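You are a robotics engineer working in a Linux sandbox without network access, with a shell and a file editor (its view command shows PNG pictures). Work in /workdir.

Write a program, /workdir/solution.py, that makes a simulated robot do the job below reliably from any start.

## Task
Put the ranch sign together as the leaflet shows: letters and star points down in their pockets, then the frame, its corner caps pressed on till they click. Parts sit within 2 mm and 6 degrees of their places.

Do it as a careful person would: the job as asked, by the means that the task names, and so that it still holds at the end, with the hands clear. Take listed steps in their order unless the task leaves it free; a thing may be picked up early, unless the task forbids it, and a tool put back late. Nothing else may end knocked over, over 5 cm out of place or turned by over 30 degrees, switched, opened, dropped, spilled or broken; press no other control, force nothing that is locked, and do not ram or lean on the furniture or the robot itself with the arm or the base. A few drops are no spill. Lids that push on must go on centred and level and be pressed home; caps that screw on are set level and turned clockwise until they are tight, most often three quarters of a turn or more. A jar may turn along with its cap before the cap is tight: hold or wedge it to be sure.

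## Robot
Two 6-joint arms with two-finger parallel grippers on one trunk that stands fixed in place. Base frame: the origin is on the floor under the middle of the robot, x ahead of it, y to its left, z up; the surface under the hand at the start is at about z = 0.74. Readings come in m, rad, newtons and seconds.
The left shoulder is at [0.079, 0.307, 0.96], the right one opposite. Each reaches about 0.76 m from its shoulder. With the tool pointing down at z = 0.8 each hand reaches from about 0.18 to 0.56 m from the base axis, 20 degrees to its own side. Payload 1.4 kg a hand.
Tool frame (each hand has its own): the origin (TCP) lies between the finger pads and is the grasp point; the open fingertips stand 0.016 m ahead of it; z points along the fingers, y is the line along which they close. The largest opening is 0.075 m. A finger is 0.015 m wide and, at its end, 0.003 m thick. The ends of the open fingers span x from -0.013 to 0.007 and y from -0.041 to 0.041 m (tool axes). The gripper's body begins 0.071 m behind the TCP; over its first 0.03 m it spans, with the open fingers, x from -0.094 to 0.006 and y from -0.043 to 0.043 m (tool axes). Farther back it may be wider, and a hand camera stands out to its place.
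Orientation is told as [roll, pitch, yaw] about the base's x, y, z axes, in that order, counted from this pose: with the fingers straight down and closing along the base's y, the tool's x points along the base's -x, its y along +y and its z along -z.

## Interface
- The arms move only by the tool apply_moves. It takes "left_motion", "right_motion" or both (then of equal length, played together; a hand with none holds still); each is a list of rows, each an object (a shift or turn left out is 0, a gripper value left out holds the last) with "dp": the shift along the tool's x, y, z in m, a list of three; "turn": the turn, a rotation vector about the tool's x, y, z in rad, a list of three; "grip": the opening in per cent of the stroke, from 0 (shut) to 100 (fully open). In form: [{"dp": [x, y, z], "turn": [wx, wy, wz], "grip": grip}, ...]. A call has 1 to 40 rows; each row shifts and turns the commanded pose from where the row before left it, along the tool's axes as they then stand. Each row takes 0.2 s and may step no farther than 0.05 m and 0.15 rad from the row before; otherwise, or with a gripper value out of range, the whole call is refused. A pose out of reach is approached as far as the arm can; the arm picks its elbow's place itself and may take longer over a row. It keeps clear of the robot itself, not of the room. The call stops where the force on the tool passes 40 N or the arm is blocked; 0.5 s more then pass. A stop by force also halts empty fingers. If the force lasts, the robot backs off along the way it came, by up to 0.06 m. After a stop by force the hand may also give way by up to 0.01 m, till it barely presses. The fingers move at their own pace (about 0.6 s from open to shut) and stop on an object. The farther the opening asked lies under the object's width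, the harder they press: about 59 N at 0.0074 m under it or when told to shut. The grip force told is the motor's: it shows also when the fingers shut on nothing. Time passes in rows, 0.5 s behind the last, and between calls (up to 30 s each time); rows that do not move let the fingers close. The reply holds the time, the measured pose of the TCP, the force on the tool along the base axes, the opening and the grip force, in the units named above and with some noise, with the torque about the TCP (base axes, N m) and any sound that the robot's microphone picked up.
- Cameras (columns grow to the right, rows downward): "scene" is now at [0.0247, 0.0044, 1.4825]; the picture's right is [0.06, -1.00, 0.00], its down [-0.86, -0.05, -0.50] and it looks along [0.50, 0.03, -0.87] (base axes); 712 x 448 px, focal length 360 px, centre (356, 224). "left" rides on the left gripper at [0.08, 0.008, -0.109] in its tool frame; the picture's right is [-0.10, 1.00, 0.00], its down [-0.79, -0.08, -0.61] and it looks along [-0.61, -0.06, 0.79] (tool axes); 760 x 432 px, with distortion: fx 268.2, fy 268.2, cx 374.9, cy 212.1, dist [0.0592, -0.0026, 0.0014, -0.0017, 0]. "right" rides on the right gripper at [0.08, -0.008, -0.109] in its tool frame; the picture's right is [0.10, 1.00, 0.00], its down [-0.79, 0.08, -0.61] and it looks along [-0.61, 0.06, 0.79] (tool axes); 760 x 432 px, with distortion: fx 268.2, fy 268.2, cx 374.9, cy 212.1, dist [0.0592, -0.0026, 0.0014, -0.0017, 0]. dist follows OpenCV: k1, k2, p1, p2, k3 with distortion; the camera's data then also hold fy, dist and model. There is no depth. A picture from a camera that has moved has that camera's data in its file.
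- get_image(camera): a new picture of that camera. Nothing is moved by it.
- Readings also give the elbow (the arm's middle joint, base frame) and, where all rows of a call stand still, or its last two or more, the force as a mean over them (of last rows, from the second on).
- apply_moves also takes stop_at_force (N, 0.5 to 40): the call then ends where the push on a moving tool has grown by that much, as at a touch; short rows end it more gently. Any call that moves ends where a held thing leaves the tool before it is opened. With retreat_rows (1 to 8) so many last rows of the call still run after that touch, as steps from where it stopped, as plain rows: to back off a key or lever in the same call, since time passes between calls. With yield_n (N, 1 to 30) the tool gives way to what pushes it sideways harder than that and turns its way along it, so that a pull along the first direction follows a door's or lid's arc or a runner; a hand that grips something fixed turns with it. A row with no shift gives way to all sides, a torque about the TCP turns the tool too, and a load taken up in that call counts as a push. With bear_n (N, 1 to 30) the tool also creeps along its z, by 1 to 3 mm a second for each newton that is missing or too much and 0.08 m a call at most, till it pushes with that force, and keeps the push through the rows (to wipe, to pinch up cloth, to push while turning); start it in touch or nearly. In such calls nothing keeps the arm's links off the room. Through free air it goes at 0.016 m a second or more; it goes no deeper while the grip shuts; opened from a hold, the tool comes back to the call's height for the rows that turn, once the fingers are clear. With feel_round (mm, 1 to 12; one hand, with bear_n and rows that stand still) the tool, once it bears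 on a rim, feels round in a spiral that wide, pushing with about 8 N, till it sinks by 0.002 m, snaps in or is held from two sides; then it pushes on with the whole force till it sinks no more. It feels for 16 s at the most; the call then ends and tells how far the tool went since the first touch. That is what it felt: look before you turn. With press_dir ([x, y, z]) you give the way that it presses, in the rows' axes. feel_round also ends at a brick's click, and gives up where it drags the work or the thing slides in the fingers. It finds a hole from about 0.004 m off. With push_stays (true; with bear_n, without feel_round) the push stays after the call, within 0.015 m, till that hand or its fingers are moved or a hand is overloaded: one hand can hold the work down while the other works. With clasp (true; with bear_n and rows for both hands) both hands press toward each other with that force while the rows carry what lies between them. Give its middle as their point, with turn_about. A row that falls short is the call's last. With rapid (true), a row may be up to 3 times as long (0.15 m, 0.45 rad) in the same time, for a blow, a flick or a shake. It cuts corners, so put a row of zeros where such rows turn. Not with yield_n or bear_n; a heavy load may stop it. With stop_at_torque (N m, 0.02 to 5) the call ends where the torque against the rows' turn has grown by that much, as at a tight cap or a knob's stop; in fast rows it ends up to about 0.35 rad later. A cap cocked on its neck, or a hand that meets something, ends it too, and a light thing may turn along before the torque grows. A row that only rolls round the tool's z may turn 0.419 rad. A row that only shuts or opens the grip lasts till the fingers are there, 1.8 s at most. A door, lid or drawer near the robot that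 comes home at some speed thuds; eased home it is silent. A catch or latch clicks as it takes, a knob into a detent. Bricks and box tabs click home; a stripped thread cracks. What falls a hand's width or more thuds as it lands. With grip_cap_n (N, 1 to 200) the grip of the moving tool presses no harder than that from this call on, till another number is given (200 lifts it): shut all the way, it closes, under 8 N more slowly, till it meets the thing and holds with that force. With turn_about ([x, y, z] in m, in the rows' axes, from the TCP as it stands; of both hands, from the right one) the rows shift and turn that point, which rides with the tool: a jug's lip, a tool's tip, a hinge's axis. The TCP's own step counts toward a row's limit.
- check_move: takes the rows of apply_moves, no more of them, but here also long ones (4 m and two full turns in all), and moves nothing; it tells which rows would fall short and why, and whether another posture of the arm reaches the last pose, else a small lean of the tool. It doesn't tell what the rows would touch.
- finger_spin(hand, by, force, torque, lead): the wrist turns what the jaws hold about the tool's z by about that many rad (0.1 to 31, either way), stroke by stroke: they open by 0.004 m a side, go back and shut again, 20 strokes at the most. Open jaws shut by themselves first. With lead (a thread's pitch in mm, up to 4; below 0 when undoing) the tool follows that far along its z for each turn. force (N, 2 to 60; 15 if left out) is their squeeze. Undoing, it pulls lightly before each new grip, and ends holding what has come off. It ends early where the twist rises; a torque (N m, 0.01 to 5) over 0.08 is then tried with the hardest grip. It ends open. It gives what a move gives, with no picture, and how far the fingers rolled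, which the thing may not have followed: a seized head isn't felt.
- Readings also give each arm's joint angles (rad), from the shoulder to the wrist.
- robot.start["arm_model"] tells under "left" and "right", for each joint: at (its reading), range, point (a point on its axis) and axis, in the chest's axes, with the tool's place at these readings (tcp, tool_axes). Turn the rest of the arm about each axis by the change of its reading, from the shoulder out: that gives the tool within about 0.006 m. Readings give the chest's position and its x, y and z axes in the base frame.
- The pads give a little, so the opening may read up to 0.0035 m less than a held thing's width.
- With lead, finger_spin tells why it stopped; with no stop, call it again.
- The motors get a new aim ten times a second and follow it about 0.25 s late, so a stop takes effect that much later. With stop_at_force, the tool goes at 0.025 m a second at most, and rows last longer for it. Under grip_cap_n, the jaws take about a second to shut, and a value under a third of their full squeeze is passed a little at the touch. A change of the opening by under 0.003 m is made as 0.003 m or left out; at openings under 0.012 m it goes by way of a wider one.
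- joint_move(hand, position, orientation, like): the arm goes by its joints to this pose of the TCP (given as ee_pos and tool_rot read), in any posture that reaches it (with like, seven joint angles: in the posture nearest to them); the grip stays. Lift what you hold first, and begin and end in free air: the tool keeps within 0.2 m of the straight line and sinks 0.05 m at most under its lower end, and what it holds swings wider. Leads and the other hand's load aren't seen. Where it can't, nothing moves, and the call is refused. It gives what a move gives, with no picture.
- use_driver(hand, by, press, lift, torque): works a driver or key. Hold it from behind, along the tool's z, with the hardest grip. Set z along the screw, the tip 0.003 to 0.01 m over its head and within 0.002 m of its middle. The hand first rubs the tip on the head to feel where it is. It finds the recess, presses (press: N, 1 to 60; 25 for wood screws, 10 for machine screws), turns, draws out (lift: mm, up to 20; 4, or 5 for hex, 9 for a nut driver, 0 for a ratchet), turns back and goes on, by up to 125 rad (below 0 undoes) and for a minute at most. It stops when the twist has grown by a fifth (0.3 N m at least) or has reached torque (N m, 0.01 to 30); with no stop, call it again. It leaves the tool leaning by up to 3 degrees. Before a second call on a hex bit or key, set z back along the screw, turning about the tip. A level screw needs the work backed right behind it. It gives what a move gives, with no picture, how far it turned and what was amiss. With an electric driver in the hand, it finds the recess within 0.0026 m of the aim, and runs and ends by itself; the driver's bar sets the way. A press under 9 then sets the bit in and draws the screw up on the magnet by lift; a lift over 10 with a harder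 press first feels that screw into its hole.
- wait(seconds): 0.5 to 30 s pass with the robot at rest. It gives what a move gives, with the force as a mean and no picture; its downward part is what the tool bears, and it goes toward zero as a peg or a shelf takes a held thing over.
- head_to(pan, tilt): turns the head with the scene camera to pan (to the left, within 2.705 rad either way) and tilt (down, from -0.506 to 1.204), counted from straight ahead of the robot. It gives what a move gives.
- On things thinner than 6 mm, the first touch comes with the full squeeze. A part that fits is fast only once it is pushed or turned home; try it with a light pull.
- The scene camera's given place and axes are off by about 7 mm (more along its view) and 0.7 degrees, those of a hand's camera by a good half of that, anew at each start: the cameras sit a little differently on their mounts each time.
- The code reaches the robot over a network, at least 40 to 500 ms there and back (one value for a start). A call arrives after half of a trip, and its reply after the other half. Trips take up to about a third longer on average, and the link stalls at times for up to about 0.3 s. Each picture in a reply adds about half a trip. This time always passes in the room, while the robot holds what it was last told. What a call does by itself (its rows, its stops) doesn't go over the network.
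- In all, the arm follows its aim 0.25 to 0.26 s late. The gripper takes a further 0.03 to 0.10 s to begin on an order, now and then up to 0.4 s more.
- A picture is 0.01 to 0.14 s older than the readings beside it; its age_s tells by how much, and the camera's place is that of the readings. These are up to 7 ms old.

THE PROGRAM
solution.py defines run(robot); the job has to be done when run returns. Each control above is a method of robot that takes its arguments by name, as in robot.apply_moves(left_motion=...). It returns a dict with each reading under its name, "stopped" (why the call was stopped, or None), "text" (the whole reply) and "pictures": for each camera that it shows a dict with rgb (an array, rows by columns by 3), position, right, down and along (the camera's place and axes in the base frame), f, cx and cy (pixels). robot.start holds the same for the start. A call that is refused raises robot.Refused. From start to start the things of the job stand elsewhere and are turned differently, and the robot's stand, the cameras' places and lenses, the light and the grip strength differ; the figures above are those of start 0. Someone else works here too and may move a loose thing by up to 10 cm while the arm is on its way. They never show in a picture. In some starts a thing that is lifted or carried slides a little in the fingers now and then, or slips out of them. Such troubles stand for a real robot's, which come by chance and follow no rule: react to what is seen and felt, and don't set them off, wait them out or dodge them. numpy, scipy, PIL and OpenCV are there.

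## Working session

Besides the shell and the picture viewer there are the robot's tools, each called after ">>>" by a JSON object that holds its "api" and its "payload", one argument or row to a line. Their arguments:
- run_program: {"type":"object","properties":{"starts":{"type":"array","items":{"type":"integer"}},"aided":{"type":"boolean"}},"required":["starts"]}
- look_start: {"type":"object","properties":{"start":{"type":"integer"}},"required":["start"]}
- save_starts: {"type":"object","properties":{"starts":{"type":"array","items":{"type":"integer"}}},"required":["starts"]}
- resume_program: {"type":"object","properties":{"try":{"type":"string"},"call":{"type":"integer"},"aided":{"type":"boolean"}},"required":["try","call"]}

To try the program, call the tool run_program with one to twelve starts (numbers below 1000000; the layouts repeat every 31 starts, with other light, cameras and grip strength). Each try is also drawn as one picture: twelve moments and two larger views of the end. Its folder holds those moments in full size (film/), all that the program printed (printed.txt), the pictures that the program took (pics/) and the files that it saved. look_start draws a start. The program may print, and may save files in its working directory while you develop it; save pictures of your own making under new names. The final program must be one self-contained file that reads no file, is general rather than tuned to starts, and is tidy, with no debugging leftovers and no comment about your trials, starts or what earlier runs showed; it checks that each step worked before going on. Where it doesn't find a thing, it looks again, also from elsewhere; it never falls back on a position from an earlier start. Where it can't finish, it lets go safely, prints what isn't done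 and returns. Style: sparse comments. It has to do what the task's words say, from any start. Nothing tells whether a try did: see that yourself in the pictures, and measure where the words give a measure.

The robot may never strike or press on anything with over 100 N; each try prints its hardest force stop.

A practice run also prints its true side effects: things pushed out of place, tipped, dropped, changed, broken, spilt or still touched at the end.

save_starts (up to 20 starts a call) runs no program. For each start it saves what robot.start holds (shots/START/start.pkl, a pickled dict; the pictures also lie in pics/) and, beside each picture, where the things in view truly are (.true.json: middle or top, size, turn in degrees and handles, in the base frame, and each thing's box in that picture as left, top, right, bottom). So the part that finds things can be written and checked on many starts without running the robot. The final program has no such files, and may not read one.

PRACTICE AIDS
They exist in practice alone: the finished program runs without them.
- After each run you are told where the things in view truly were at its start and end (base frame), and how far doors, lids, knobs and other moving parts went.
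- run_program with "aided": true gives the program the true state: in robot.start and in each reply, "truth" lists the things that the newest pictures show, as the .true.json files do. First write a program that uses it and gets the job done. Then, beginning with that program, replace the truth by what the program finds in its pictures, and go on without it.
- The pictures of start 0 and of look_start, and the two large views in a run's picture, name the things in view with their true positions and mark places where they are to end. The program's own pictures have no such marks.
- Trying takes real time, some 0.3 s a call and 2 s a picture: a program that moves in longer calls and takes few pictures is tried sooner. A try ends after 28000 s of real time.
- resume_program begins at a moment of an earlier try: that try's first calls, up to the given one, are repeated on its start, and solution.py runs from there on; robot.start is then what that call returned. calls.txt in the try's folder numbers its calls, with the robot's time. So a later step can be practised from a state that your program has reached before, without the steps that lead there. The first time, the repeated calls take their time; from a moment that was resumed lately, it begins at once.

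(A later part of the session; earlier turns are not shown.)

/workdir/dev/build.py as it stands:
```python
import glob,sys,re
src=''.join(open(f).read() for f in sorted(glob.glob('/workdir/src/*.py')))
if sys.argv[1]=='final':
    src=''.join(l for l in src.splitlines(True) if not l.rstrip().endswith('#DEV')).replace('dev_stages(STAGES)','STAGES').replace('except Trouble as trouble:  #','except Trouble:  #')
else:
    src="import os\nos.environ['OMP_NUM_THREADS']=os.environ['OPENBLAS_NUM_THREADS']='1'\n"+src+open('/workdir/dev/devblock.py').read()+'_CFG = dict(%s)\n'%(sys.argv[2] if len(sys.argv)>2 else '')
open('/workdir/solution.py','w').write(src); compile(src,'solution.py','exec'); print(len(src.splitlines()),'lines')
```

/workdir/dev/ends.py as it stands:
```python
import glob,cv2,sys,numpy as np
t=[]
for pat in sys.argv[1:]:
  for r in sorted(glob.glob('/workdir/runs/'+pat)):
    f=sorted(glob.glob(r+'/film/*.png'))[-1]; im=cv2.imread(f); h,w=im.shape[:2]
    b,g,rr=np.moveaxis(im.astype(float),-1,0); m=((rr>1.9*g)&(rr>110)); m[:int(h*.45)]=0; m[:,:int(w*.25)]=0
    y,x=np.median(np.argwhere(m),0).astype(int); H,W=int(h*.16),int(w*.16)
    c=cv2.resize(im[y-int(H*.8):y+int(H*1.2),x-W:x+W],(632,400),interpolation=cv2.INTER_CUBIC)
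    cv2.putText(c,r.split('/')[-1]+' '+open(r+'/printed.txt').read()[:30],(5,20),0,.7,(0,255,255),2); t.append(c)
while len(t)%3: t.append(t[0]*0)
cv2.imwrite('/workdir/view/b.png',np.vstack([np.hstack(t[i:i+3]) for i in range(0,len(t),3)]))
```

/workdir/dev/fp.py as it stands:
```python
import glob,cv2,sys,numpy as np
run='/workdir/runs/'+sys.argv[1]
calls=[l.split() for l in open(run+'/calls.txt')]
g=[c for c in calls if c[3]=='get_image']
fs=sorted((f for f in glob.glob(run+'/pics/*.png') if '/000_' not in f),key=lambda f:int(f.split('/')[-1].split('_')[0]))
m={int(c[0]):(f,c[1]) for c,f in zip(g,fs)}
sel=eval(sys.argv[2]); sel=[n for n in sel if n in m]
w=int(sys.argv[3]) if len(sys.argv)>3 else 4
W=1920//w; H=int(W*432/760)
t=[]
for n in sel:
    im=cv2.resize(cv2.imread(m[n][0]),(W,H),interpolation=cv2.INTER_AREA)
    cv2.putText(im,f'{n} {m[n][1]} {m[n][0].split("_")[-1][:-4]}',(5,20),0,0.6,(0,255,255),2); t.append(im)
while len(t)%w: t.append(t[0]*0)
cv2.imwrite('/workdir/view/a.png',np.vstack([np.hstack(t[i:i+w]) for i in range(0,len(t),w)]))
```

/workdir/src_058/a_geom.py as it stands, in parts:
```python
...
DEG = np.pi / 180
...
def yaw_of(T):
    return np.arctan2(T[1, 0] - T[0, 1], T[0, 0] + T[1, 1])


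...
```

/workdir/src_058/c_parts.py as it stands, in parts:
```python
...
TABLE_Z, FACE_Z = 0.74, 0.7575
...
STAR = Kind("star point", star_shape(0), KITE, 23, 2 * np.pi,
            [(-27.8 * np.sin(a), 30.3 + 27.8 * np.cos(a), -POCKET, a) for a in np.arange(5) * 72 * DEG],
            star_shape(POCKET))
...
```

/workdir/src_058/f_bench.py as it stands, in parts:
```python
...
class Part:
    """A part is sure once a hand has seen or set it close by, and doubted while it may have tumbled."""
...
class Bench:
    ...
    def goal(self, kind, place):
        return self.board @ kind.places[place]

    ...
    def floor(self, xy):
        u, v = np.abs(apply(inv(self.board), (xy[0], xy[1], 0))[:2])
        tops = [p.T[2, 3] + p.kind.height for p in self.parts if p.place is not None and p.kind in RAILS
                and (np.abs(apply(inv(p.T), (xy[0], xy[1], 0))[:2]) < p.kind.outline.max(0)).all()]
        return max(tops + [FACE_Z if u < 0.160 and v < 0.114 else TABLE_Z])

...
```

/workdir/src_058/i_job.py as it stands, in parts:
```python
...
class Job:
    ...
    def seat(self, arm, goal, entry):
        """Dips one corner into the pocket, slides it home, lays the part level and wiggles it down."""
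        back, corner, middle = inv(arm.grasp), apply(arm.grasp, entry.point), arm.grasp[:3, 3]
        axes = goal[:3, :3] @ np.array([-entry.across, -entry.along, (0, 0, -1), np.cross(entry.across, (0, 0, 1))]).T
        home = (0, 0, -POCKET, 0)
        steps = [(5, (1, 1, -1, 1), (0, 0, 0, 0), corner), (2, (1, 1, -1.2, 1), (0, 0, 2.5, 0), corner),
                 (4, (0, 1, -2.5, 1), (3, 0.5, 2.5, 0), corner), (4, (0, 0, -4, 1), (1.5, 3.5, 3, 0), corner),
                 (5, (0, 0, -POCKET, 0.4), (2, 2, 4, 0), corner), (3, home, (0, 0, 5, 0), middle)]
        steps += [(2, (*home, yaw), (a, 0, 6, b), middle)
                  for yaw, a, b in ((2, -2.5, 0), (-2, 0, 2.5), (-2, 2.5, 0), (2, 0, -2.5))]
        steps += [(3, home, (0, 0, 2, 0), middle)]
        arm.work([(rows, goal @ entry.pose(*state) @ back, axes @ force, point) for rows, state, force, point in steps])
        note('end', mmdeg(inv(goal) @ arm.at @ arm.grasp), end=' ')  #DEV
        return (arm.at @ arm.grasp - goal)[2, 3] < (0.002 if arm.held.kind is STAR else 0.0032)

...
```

View /workdir/view/a.png

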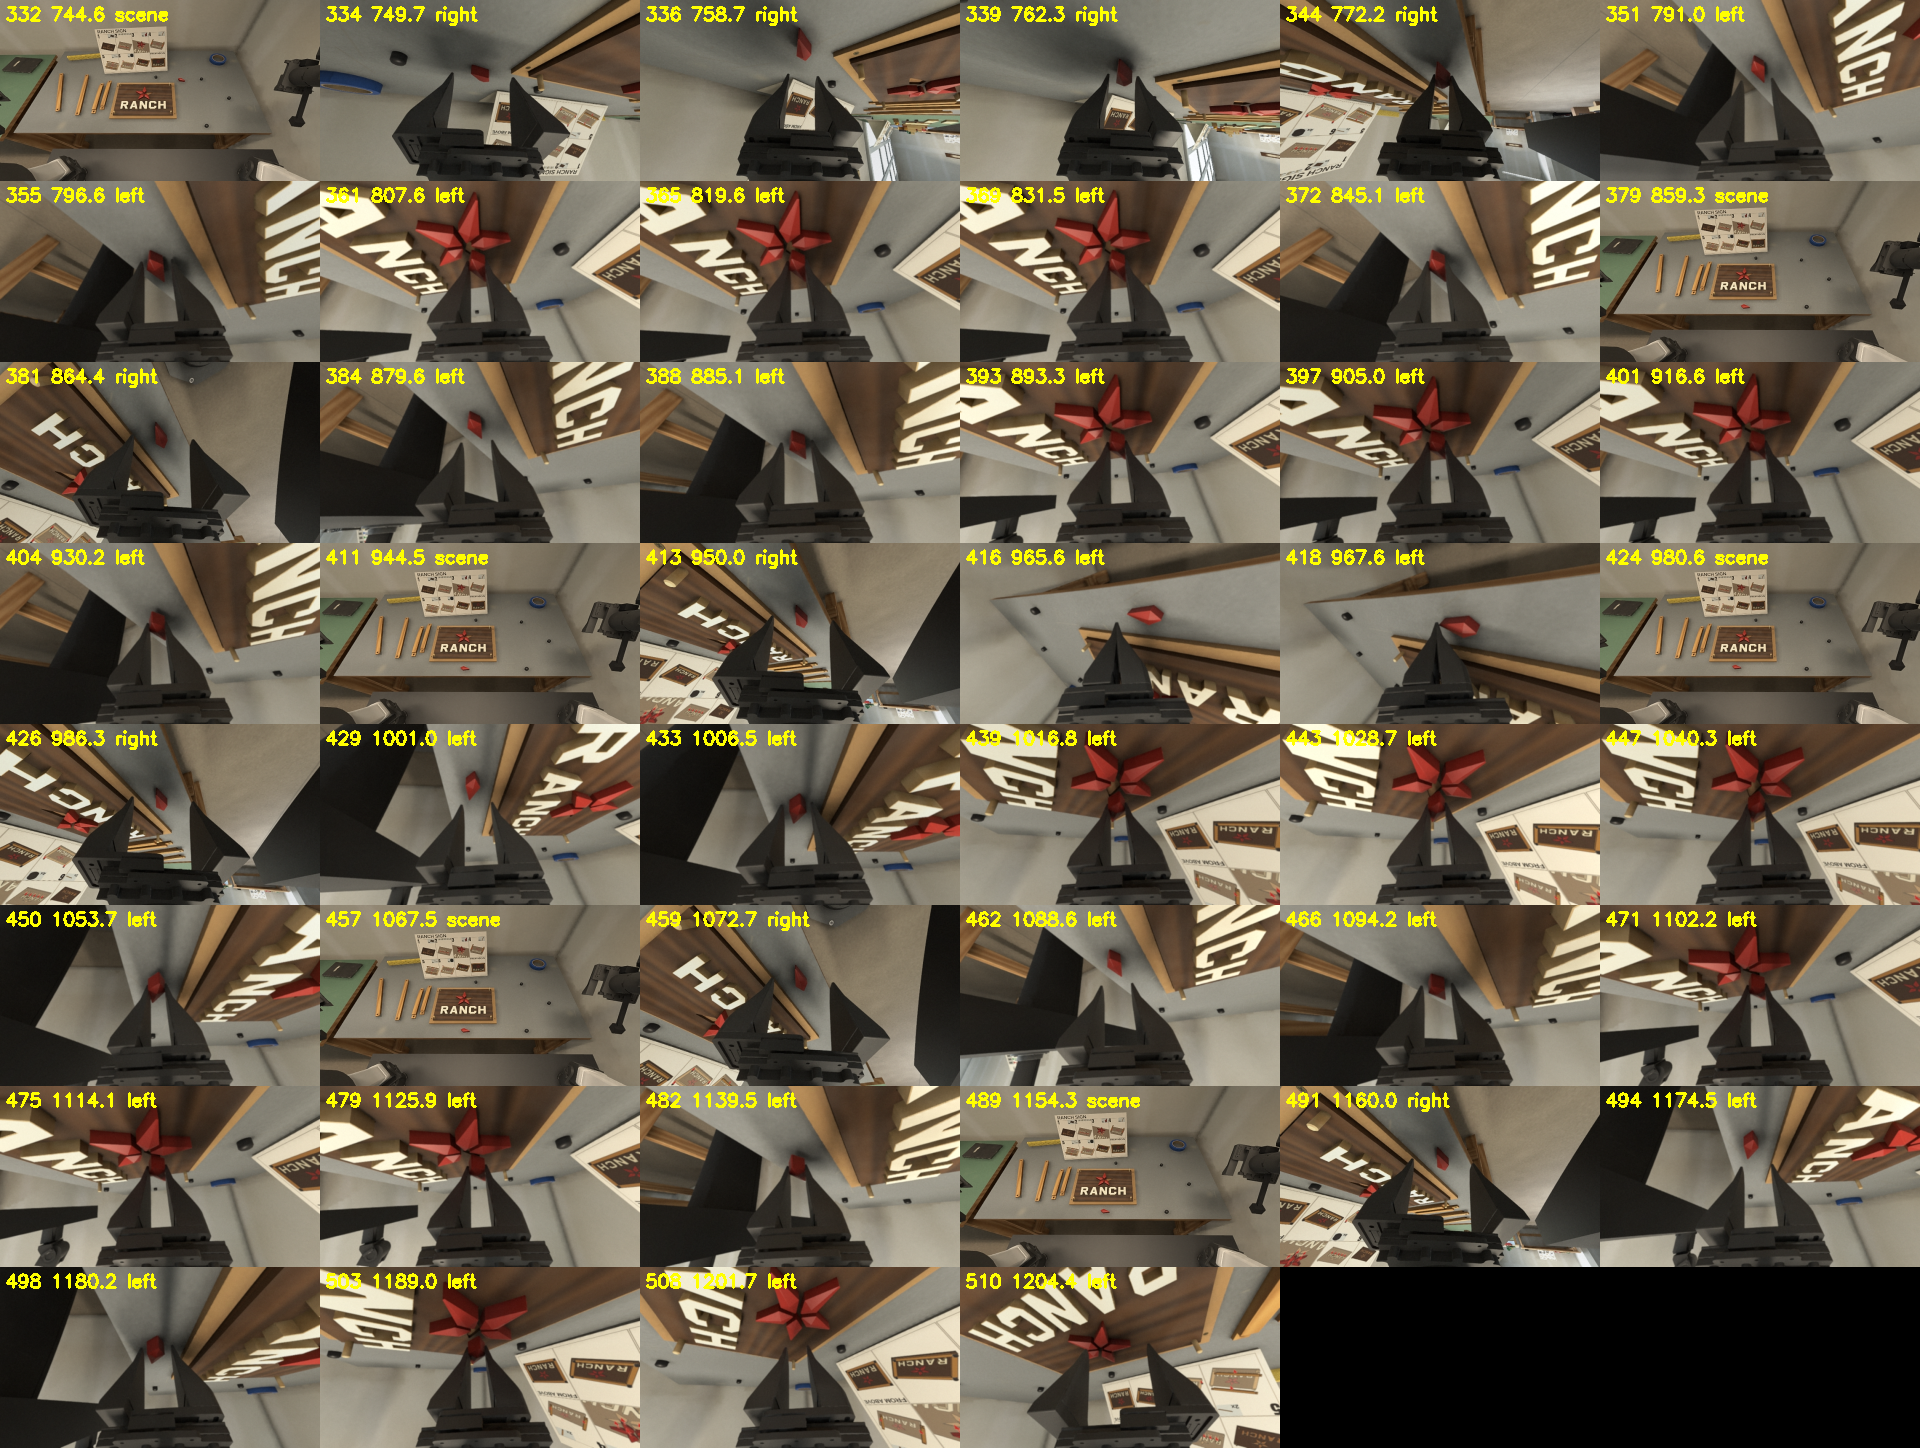

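```bash
cd /workdir; python dev/fp.py 058_start301 'range(149,340)' 7; cat >> dev/devblock.py <<'E'
    if _CFG.get('stars'):
        look1 = Job.look
        def starred(job):
            first = job.bench is None
            look1(job)
            if first:
                b = job.bench
                for p in [p for p in b.parts if p.kind is STAR and b.floor(p.T[:2, 3]) > TABLE_Z]: b.parts.remove(p)
                for n in _CFG['stars']:
                    p = Part(STAR, b.goal(STAR, n)); p.place, p.sure = n, True; b.parts.append(p)
                look1(job)
                for p in b.parts: p.doubted = False
        Job.look = starred
E
cd dev; python -c "
from common import *
for T in STAR.places: print(T[:3,3]*1e3, yaw_of(T)/DEG)"
```

```text
[-0.  58.1 -4.4] 0.0
[-26.4394  38.8907  -4.4   ] 72.0
[-16.3404   7.8093  -4.4   ] 144.0
[16.3404  7.8093 -4.4   ] -144.0
[26.4394 38.8907 -4.4   ] -72.00000000000001
```

View /workdir/view/a.png

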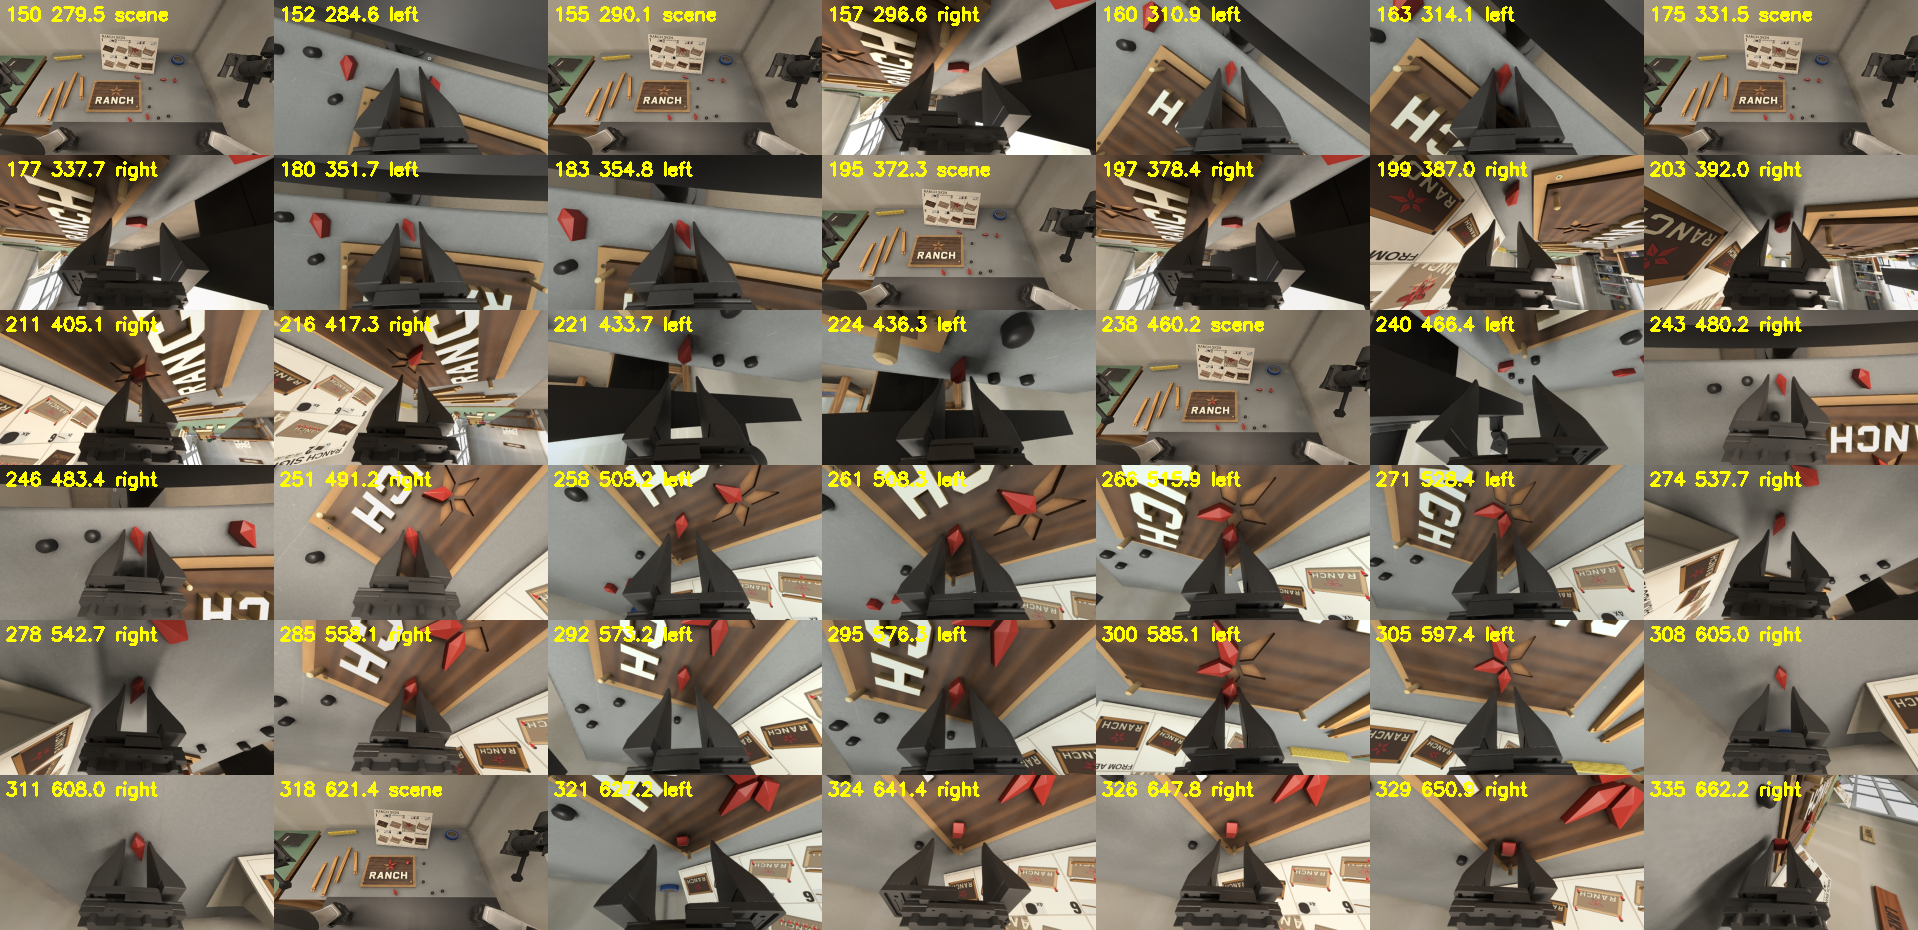

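```bash
cd /workdir/dev; sed -i "s/        note('end', mmdeg(inv(goal) @ arm.at @ arm.grasp), end=' ')  #DEV/        note('end', mmdeg(inv(goal) @ arm.at @ arm.grasp), truth_of(arm.held, goal), end=' ')  #DEV/" ../src/i_job.py; python build.py dev "stages=[1],assume=1,stars=[0,1,2,3],until=1100"; grep -h "star point.* to [0-4]" -A3 ../runs/04[0-9]_*/out.txt ../runs/03[5-9]_*/out.txt | grep "  try" | grep -o "end \[[^]]*\] [A-Z]*" | tr -d '[]' | awk '{print $8, $4}' | sort | awk '{a[$1]=a[$1]" "$2} END{for(k in a) print k, a[k]}'
```

```text
2481 lines
HOME  -0. -0.1 -0.1 -0.2 -0.2 -0.3 -0.4 -0.5 -0.5 -0.5 -0.6 -0.6 -0.6 -0.7 -0.8 -0.8 -0.8 -0.8 -0.8 -0.9 -0.9 -1. -1. -1. -1.1 -1.2 -1.2 -1.3 -1.3 -1.3 -1.5 -1.6 -1.6 -1.7 -1.8 -1.9 -2.1 -2.1 -2.2 -2.4 -3.5 0. 0. 0. 0.1 0.1 0.1 0.1 0.2 0.2 0.3 0.4 0.4 0.5 0.7 0.8 1. 1.5 1.5
FAIL  2.1 3. 3.2 3.3
```

>>> {"api": "resume_program", "payload": {
  "try": "058_start248",
  "call": 377,
  "aided": true
}}

```text
start 248: the program ran to its end; ended at 918 s after 34 calls; force stops 1, the hardest at 40 N; side effects: none; picture: runs/059_start248/film.png
truly, at the start (base frame, m): wooden r letter middle [0.388, -0.305, 0.749], turned -28.0 degrees; wooden a letter middle [0.414, -0.158, 0.749], turned 118.0 degrees; wooden n letter middle [0.496, -0.222, 0.749], turned 176.0 degrees; wooden c letter middle [0.298, 0.012, 0.749], turned -97.0 degrees; wooden h letter middle [0.301, -0.388, 0.749], turned 150.0 degrees; star point middle [0.457, -0.311, 0.751], turned -25.0 degrees; star point middle [0.548, -0.117, 0.751], turned -91.0 degrees; star point middle [0.667, -0.356, 0.751], turned 26.0 degrees; star point middle [0.335, -0.142, 0.751], turned -59.0 degrees; star point middle [0.688, -0.119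, 0.751], turned 162.0 degrees; short frame rail middle [0.525, 0.33, 0.748], turned 180.0 degrees; long frame rail middle [0.531, 0.471, 0.748], turned 7.0 degrees; short frame rail middle [0.501, 0.373, 0.748], turned 1.0 degrees; long frame rail middle [0.551, 0.616, 0.748], turned -162.0 degrees; corner cap middle [0.672, 0.037, 0.748], turned 157.0 degrees; corner cap middle [0.493, -0.39, 0.748], turned 66.0 degrees
truly, at the end (base frame, m): wooden r letter middle [0.431, 0.203, 0.762], turned -89.0 degrees; wooden a letter middle [0.431, 0.152, 0.762], turned -89.0 degrees; wooden n letter middle [0.431, 0.1, 0.762], turned 90.0 degrees; wooden c letter middle [0.431, 0.05, 0.762], turned -89.0 degrees; wooden h letter middle [0.431, -0.002, 0.762], turned -90.0 degrees; star point middle [0.544, 0.101, 0.764], turned -90.0 degrees; star point middle [0.524, 0.128, 0.764], turned -19.0 degrees; star point middle [0.492, 0.084, 0.764], turned 127.0 degrees; star point middle [0.491, 0.117, 0.764], turned 54.0 degrees; star point middle [0.524, 0.074, 0.764], turned -161.0 degrees; short frame rail middle [0.525, 0.33, 0.748], turned 180.0 degrees; long frame rail middle [0.531, 0.471, 0.748], turned 7.0 degrees; short frame rail middle [0.501, 0.373, 0.748], turned 1.0 degrees; long frame rail middle [0.551, 0.616, 0.748], turned -162.0 degrees; corner cap middle [0.672, 0.037, 0.748], turned 157.0 degrees; corner cap middle [0.493, -0.39, 0.748], turned 66.0 degrees
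```

```bash
cd /workdir; sed 's/np.float64//g' runs/059_start248/out.txt | cut -c1-330
```

```text
look [0.489 0.092] 17 2 True [('star point', 0.68, False), ('star point', 0.62, False), ('star point', 0.6, False)]
look [0.489 0.092] 17 2 True [('star point', 0.92, True), ('cap', 0.9, True), ('cap', 0.89, True), ('cap', 0.89, True), ('cap', 0.85, True), ('short rail', 0.83, True), ('short rail', 0.82, True), ('long rail', 0.81, True), ('long rail', 0.81, True), ('star point', 0.67, True), ('star point', 0.63, True), ('star point', 0.59, Tr
look [0.489 0.092] 18 2 True []
866 star point left lean 20 to 4 #10 b0.80/1182 d9.9 #12 b0.68/1301 d1.6 #14 b0.74/1018 d2.6 #16 b0.70/1111 d1.4 calibrated left 4
#18 b0.74/1082 d1.7 p0.73/173 [-0.3 0.6 -3.5] over [-0.4 -0.3 0. ] #21 p0.71/199 [ 0. 0.2 -0.1] miss [ 0.7 -1. 0.2] w-1.0 w-1.5 
  try 0 #26 b0.70/1184 d1.5 h0.49|0.52 [ 0.5 0.1 -0.2 0.2 -0.9 -0.3] end [ 0.3 3.2 -0.6 0.5 -0. -0.1] TRUTH z0.7650 tilt 0 HOME
#31 b0.68/1195 d2.5 s0.66/144 rise 1.1   LEFT True TRUTH z0.7640 tilt 0
#33 b0.66/1129 d1.4 s0.81/187 rise 1.1 s0.53/102 rise 0.8 s0.63/182 rise 0.8 s0.71/152 rise 0.9 s0.65/117 rise 0.9 inspected star point 5 5

real 94 cpu 7 clock 918.0
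```

```bash
cd /workdir/dev; python build.py final; cmp ../solution.py ../final_058.py && echo same
```

```text
2268 lines
same
```

>>> {"api": "run_program", "payload": {
  "starts": [249,250,251,252,253,254]
}}

```text
start 249: the program ran to its end; ended at 1073 s after 451 calls; force stops 0; side effects: none; picture: runs/060_start249/film.png
truly, at the start (base frame, m): wooden r letter middle [0.412, -0.51, 0.749], turned -162.0 degrees; wooden a letter middle [0.252, -0.188, 0.749], turned -28.0 degrees; wooden n letter middle [0.299, -0.279, 0.749], turned -97.0 degrees; wooden c letter middle [0.279, -0.112, 0.749], turned -11.0 degrees; wooden h letter middle [0.426, -0.194, 0.749], turned -131.0 degrees; star point middle [0.304, -0.395, 0.751], turned 111.0 degrees; star point middle [0.521, -0.281, 0.751], turned -176.0 degrees; star point middle [0.681, -0.317, 0.751], turned 112.0 degrees; star point middle [0.346, -0.202, 0.751], turned 107.0 degrees; star point middle [0.345, -0.151, 0.751], turned 99.0 degrees; short frame rail middle [0.409, 0.273, 0.748], turned -174.0 degrees; long frame rail middle [0.422, 0.388, 0.748], turned -178.0 degrees; short frame rail middle [0.414, 0.324, 0.748], turned -1.0 degrees; long frame rail middle [0.409, 0.498, 0.748], turned 14.0 degrees; corner cap middle [0.42, -0.32, 0.748], turned -99.0 degrees; corner cap middle [0.48, -0.287, 0.748], turned 171.0 degrees
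truly, at the end (base frame, m): wooden r letter middle [0.381, 0.152, 0.762], turned -90.0 degrees; wooden a letter middle [0.381, 0.101, 0.762], turned -90.0 degrees; wooden n letter middle [0.381, 0.05, 0.762], turned -90.0 degrees; wooden c letter middle [0.381, -0.001, 0.762], turned -90.0 degrees; wooden h letter middle [0.381, -0.052, 0.762], turned -90.0 degrees; star point middle [0.442, 0.032, 0.764], turned 127.0 degrees; star point middle [0.494, 0.049, 0.764], turned -90.0 degrees; star point middle [0.474, 0.022, 0.764], turned -162.0 degrees; star point middle [0.442, 0.066, 0.764], turned 54.0 degrees; star point middle [0.474, 0.077, 0.764], turned -18.0 degrees; short frame rail middle [0.435, 0.199, 0.766], turned 180.0 degrees; long frame rail middle [0.332, 0.05, 0.766], turned 90.0 degrees; short frame rail middle [0.435, -0.1, 0.766], turned 0.0 degrees; long frame rail middle [0.538, 0.049, 0.766], turned -90.0 degrees; corner cap middle [0.539, 0.198, 0.783], turned 151.0 degrees; corner cap middle [0.333, 0.199, 0.783], turned -131.0 degrees

start 250: the program ran to its end; ended at 1017 s after 490 calls; force stops 0; side effects: none; picture: runs/060_start250/film.png
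truly, at the start (base frame, m): wooden r letter middle [0.509, -0.17, 0.749], turned 137.0 degrees; wooden a letter middle [0.562, -0.321, 0.749], turned -78.0 degrees; wooden n letter middle [0.344, -0.28, 0.749], turned 177.0 degrees; wooden c letter middle [0.337, -0.372, 0.749], turned 179.0 degrees; wooden h letter middle [0.46, -0.279, 0.749], turned -9.0 degrees; star point middle [0.41, -0.393, 0.751], turned -5.0 degrees; star point middle [0.611, -0.21, 0.751], turned -172.0 degrees; star point middle [0.275, -0.101, 0.751], turned 150.0 degrees; star point middle [0.273, -0.168, 0.751], turned 79.0 degrees; star point middle [0.762, -0.216, 0.751], turned 23.0 degrees; short frame rail middle [0.363, 0.282, 0.748], turned 6.0 degrees; long frame rail middle [0.441, 0.403, 0.748], turned -179.0 degrees; short frame rail middle [0.395, 0.35, 0.748], turned 5.0 degrees; long frame rail middle [0.476, 0.505, 0.748], turned 12.0 degrees; corner cap middle [0.544, -0.393, 0.748], turned 42.0 degrees; corner cap middle [0.336, -0.169, 0.748], turned 61.0 degrees
truly, at the end (base frame, m): wooden r letter middle [0.382, 0.151, 0.762], turned -90.0 degrees; wooden a letter middle [0.382, 0.1, 0.762], turned 90.0 degrees; wooden n letter middle [0.382, 0.049, 0.762], turned 90.0 degrees; wooden c letter middle [0.382, -0.002, 0.762], turned -89.0 degrees; wooden h letter middle [0.382, -0.053, 0.762], turned 90.0 degrees; star point middle [0.442, 0.066, 0.764], turned 54.0 degrees; star point middle [0.475, 0.022, 0.764], turned -162.0 degrees; star point middle [0.475, 0.077, 0.764], turned -18.0 degrees; star point middle [0.495, 0.049, 0.764], turned -90.0 degrees; star point middle [0.442, 0.032, 0.764], turned 126.0 degrees; short frame rail middle [0.436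, 0.199, 0.766], turned 0.0 degrees; long frame rail middle [0.333, 0.05, 0.766], turned 90.0 degrees; short frame rail middle [0.436, -0.1, 0.766], turned 0.0 degrees; long frame rail middle [0.539, 0.05, 0.766], turned -90.0 degrees; corner cap middle [0.333, 0.198, 0.783], turned 101.0 degrees; corner cap middle [0.333, -0.1, 0.783], turned -8.0 degrees

start 251: the program ran to its end; ended at 918 s after 464 calls; force stops 0; side effects: none; picture: runs/060_start251/film.png
truly, at the start (base frame, m): wooden r letter middle [0.292, -0.487, 0.749], turned 48.0 degrees; wooden a letter middle [0.5, -0.335, 0.749], turned -173.0 degrees; wooden n letter middle [0.287, -0.35, 0.749], turned 87.0 degrees; wooden c letter middle [0.263, -0.093, 0.749], turned -55.0 degrees; wooden h letter middle [0.399, -0.21, 0.749], turned 86.0 degrees; star point middle [0.365, -0.398, 0.751], turned 55.0 degrees; star point middle [0.278, -0.263, 0.751], turned 104.0 degrees; star point middle [0.708, -0.373, 0.751], turned -14.0 degrees; star point middle [0.566, -0.458, 0.751], turned 102.0 degrees; star point middle [0.425, -0.441, 0.751], turned 174.0 degrees; short frame rail middle [0.367, 0.231, 0.748], turned 168.0 degrees; long frame rail middle [0.506, 0.359, 0.748], turned 8.0 degrees; short frame rail middle [0.42, 0.293, 0.748], turned 1.0 degrees; long frame rail middle [0.441, 0.489, 0.748], turned -160.0 degrees; corner cap middle [0.48, -0.402, 0.748], turned -107.0 degrees; corner cap middle [0.507, -0.215, 0.748], turned 90.0 degrees
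truly, at the end (base frame, m): wooden r letter middle [0.381, 0.101, 0.762], turned -90.0 degrees; wooden a letter middle [0.381, 0.05, 0.762], turned -90.0 degrees; wooden n letter middle [0.382, -0.001, 0.762], turned 90.0 degrees; wooden c letter middle [0.382, -0.052, 0.762], turned -90.0 degrees; wooden h letter middle [0.382, -0.103, 0.762], turned 90.0 degrees; star point middle [0.442, -0.018, 0.764], turned 127.0 degrees; star point middle [0.442, 0.016, 0.764], turned 54.0 degrees; star point middle [0.495, -0.001, 0.764], turned -90.0 degrees; star point middle [0.475, -0.029, 0.764], turned -161.0 degrees; star point middle [0.475, 0.027, 0.764], turned -18.0 degrees; short frame rail middle [0.436, 0.148, 0.766], turned 180.0 degrees; long frame rail middle [0.332, 0.0, 0.766], turned -90.0 degrees; short frame rail middle [0.436, -0.15, 0.766], turned 0.0 degrees; long frame rail middle [0.539, -0.001, 0.766], turned 90.0 degrees; corner cap middle [0.539, 0.148, 0.783], turned -45.0 degrees; corner cap middle [0.539, -0.15, 0.783], turned -59.0 degrees

start 252: the program ran to its end; ended at 609 s after 457 calls; force stops 0; side effects: none; picture: runs/060_start252/film.png
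truly, at the start (base frame, m): wooden r letter middle [0.269, -0.348, 0.749], turned 151.0 degrees; wooden a letter middle [0.413, -0.239, 0.749], turned -121.0 degrees; wooden n letter middle [0.472, -0.329, 0.749], turned -98.0 degrees; wooden c letter middle [0.215, 0.017, 0.749], turned -126.0 degrees; wooden h letter middle [0.264, -0.436, 0.749], turned 36.0 degrees; star point middle [0.231, -0.191, 0.751], turned 19.0 degrees; star point middle [0.599, -0.331, 0.751], turned 28.0 degrees; star point middle [0.299, -0.186, 0.751], turned 167.0 degrees; star point middle [0.371, -0.371, 0.751], turned 23.0 degrees; star point middle [0.486, -0.189, 0.751], turned -79.0 degrees; short frame rail middle [0.315, 0.286, 0.748], turned 6.0 degrees; long frame rail middle [0.389, 0.387, 0.748], turned 1.0 degrees; short frame rail middle [0.396, 0.538, 0.748], turned -171.0 degrees; long frame rail middle [0.37, 0.443, 0.748], turned -3.0 degrees; corner cap middle [0.397, -0.174, 0.748], turned -173.0 degrees; corner cap middle [0.298, -0.269, 0.748], turned 117.0 degrees
truly, at the end (base frame, m): wooden r letter middle [0.326, 0.117, 0.772], turned -82.0 degrees; wooden a letter middle [0.334, 0.067, 0.772], turned -81.0 degrees; wooden n letter middle [0.341, 0.016, 0.772], turned -82.0 degrees; wooden c letter middle [0.402, -0.053, 0.777], turned 170.0 degrees; wooden h letter middle [0.264, -0.436, 0.749], turned 36.0 degrees; star point middle [0.231, -0.191, 0.751], turned 19.0 degrees; star point middle [0.599, -0.331, 0.751], turned 28.0 degrees; star point middle [0.299, -0.186, 0.751], turned 167.0 degrees; star point middle [0.371, -0.371, 0.751], turned 23.0 degrees; star point middle [0.486, -0.189, 0.751], turned -79.0 degrees; short frame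 rail middle [0.315, 0.286, 0.748], turned 6.0 degrees; long frame rail middle [0.389, 0.387, 0.748], turned 1.0 degrees; short frame rail middle [0.396, 0.538, 0.748], turned -171.0 degrees; long frame rail middle [0.37, 0.443, 0.748], turned -3.0 degrees; corner cap middle [0.397, -0.174, 0.748], turned -173.0 degrees; corner cap middle [0.298, -0.269, 0.748], turned 117.0 degrees
Not done: still to be placed are C x1, H x1, star point x5, short rail x2, long rail x2, cap x4

start 253: the program ran to its end; ended at 987 s after 504 calls; force stops 0; side effects: none; picture: runs/060_start253/film.png
truly, at the start (base frame, m): wooden r letter middle [0.386, -0.212, 0.749], turned -158.0 degrees; wooden a letter middle [0.476, -0.068, 0.749], turned -81.0 degrees; wooden n letter middle [0.35, -0.11, 0.749], turned -165.0 degrees; wooden c letter middle [0.306, -0.027, 0.749], turned 82.0 degrees; wooden h letter middle [0.383, -0.343, 0.749], turned -90.0 degrees; star point middle [0.447, -0.188, 0.751], turned -20.0 degrees; star point middle [0.526, -0.2, 0.751], turned 61.0 degrees; star point middle [0.485, -0.395, 0.751], turned -66.0 degrees; star point middle [0.306, -0.265, 0.751], turned 103.0 degrees; star point middle [0.552, -0.082, 0.751], turned 154.0 degrees; short frame rail middle [0.409, 0.371, 0.748], turned 168.0 degrees; long frame rail middle [0.59, 0.517, 0.748], turned 2.0 degrees; short frame rail middle [0.496, 0.464, 0.748], turned 1.0 degrees; long frame rail middle [0.642, 0.625, 0.748], turned -2.0 degrees; corner cap middle [0.602, -0.195, 0.748], turned 109.0 degrees; corner cap middle [0.784, -0.182, 0.748], turned 14.0 degrees
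truly, at the end (base frame, m): wooden r letter middle [0.432, 0.252, 0.762], turned -90.0 degrees; wooden a letter middle [0.432, 0.201, 0.762], turned -89.0 degrees; wooden n letter middle [0.432, 0.15, 0.762], turned -90.0 degrees; wooden c letter middle [0.431, 0.1, 0.762], turned -90.0 degrees; wooden h letter middle [0.431, 0.048, 0.762], turned -90.0 degrees; star point middle [0.492, 0.167, 0.764], turned 54.0 degrees; star point middle [0.493, 0.134, 0.764], turned 127.0 degrees; star point middle [0.544, 0.151, 0.764], turned -91.0 degrees; star point middle [0.525, 0.123, 0.764], turned -162.0 degrees; star point middle [0.525, 0.178, 0.764], turned -18.0 degrees; short frame rail middle [0.485, 0.3, 0.766], turned 180.0 degrees; long frame rail middle [0.383, 0.15, 0.766], turned -90.0 degrees; short frame rail middle [0.486, 0.001, 0.766], turned 0.0 degrees; long frame rail middle [0.589, 0.151, 0.766], turned -90.0 degrees; corner cap middle [0.589, 0.002, 0.783], turned 139.0 degrees; corner cap middle [0.589, 0.3, 0.783], turned 118.0 degrees

start 254: the program ran to its end; ended at 943 s after 488 calls; force stops 0; side effects: none; picture: runs/060_start254/film.png
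truly, at the start (base frame, m): wooden r letter middle [0.764, -0.339, 0.749], turned 171.0 degrees; wooden a letter middle [0.696, -0.471, 0.749], turned -40.0 degrees; wooden n letter middle [0.357, -0.235, 0.749], turned 37.0 degrees; wooden c letter middle [0.317, -0.12, 0.749], turned 143.0 degrees; wooden h letter middle [0.563, -0.22, 0.749], turned 25.0 degrees; star point middle [0.439, -0.376, 0.751], turned 103.0 degrees; star point middle [0.572, -0.33, 0.751], turned 101.0 degrees; star point middle [0.579, -0.418, 0.751], turned -141.0 degrees; star point middle [0.296, -0.388, 0.751], turned -116.0 degrees; star point middle [0.401, -0.445, 0.751], turned 4.0 degrees; short frame rail middle [0.396, 0.239, 0.748], turned -174.0 degrees; long frame rail middle [0.474, 0.346, 0.748], turned 3.0 degrees; short frame rail middle [0.47, 0.293, 0.748], turned 1.0 degrees; long frame rail middle [0.531, 0.45, 0.748], turned -165.0 degrees; corner cap middle [0.642, -0.106, 0.748], turned -143.0 degrees; corner cap middle [0.696, -0.212, 0.748], turned -67.0 degrees
truly, at the end (base frame, m): wooden r letter middle [0.431, 0.101, 0.762], turned -90.0 degrees; wooden a letter middle [0.431, 0.05, 0.762], turned -89.0 degrees; wooden n letter middle [0.431, -0.001, 0.762], turned 90.0 degrees; wooden c letter middle [0.432, -0.052, 0.762], turned -89.0 degrees; wooden h letter middle [0.432, -0.103, 0.762], turned -89.0 degrees; star point middle [0.492, 0.016, 0.764], turned 54.0 degrees; star point middle [0.492, -0.018, 0.764], turned 127.0 degrees; star point middle [0.524, 0.027, 0.764], turned -18.0 degrees; star point middle [0.524, -0.028, 0.764], turned -162.0 degrees; star point middle [0.544, -0.001, 0.764], turned -90.0 degrees; short frame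 rail middle [0.485, 0.149, 0.766], turned -180.0 degrees; long frame rail middle [0.382, -0.001, 0.766], turned -90.0 degrees; short frame rail middle [0.486, -0.15, 0.766], turned -180.0 degrees; long frame rail middle [0.589, -0.001, 0.766], turned 90.0 degrees; corner cap middle [0.382, 0.148, 0.783], turned -153.0 degrees; corner cap middle [0.589, -0.149, 0.783], turned -116.0 degrees
```

```bash
cd /workdir; cmp solution.py final_058.py && echo same; ls runs | tail -15; python dev/ends.py '060_*'; ls view
```

```text
same
057_start270
057_start273
058_start244
058_start245
058_start246
058_start247
058_start248
058_start301
059_start248
060_start249
060_start250
060_start251
060_start252
060_start253
060_start254
a.png
b.png
c.png
leaf.png
m0.png
m1.png
s11.png
s12.png
s17.png
s19.png
s2.png
s26.png
s6.png
s7.png
top0.png
top1.png
```

View /workdir/view/b.png

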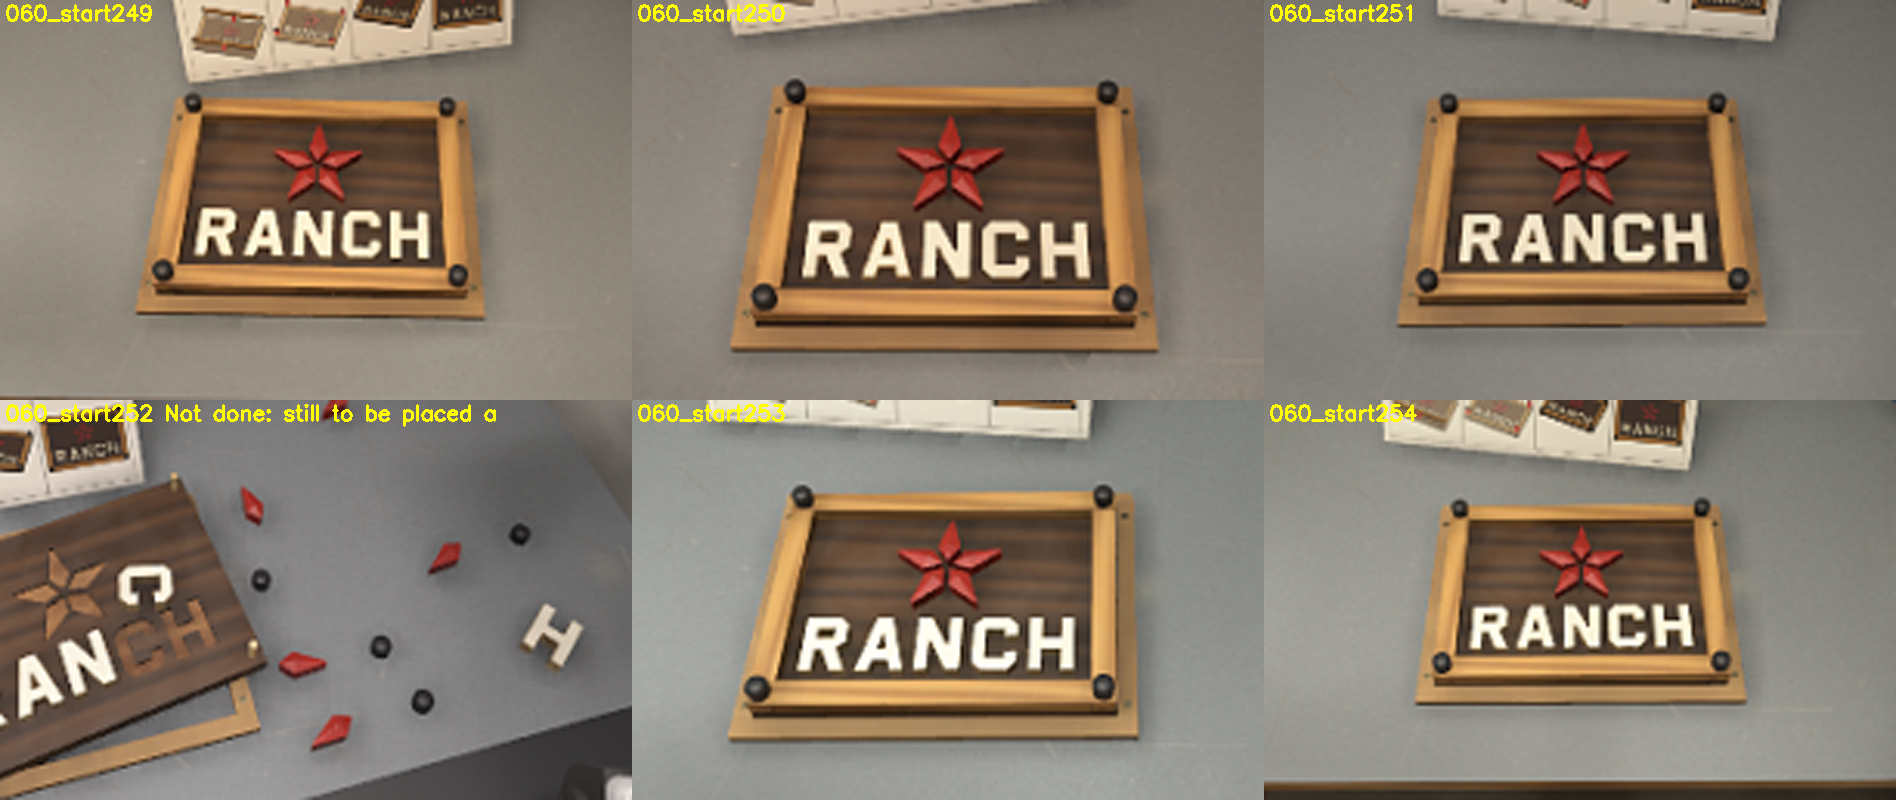

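```bash
cd /workdir; ls runs/060_start250 runs/060_start252; cat runs/060_start252/printed.txt; cat runs/060_start250/printed.txt
```

```text
runs/060_start250:
calls.txt
film
film.png
pics
printed.txt
solution.py

runs/060_start252:
calls.txt
film
film.png
pics
printed.txt
solution.py
Not done: still to be placed are C x1, H x1, star point x5, short rail x2, long rail x2, cap x4
```

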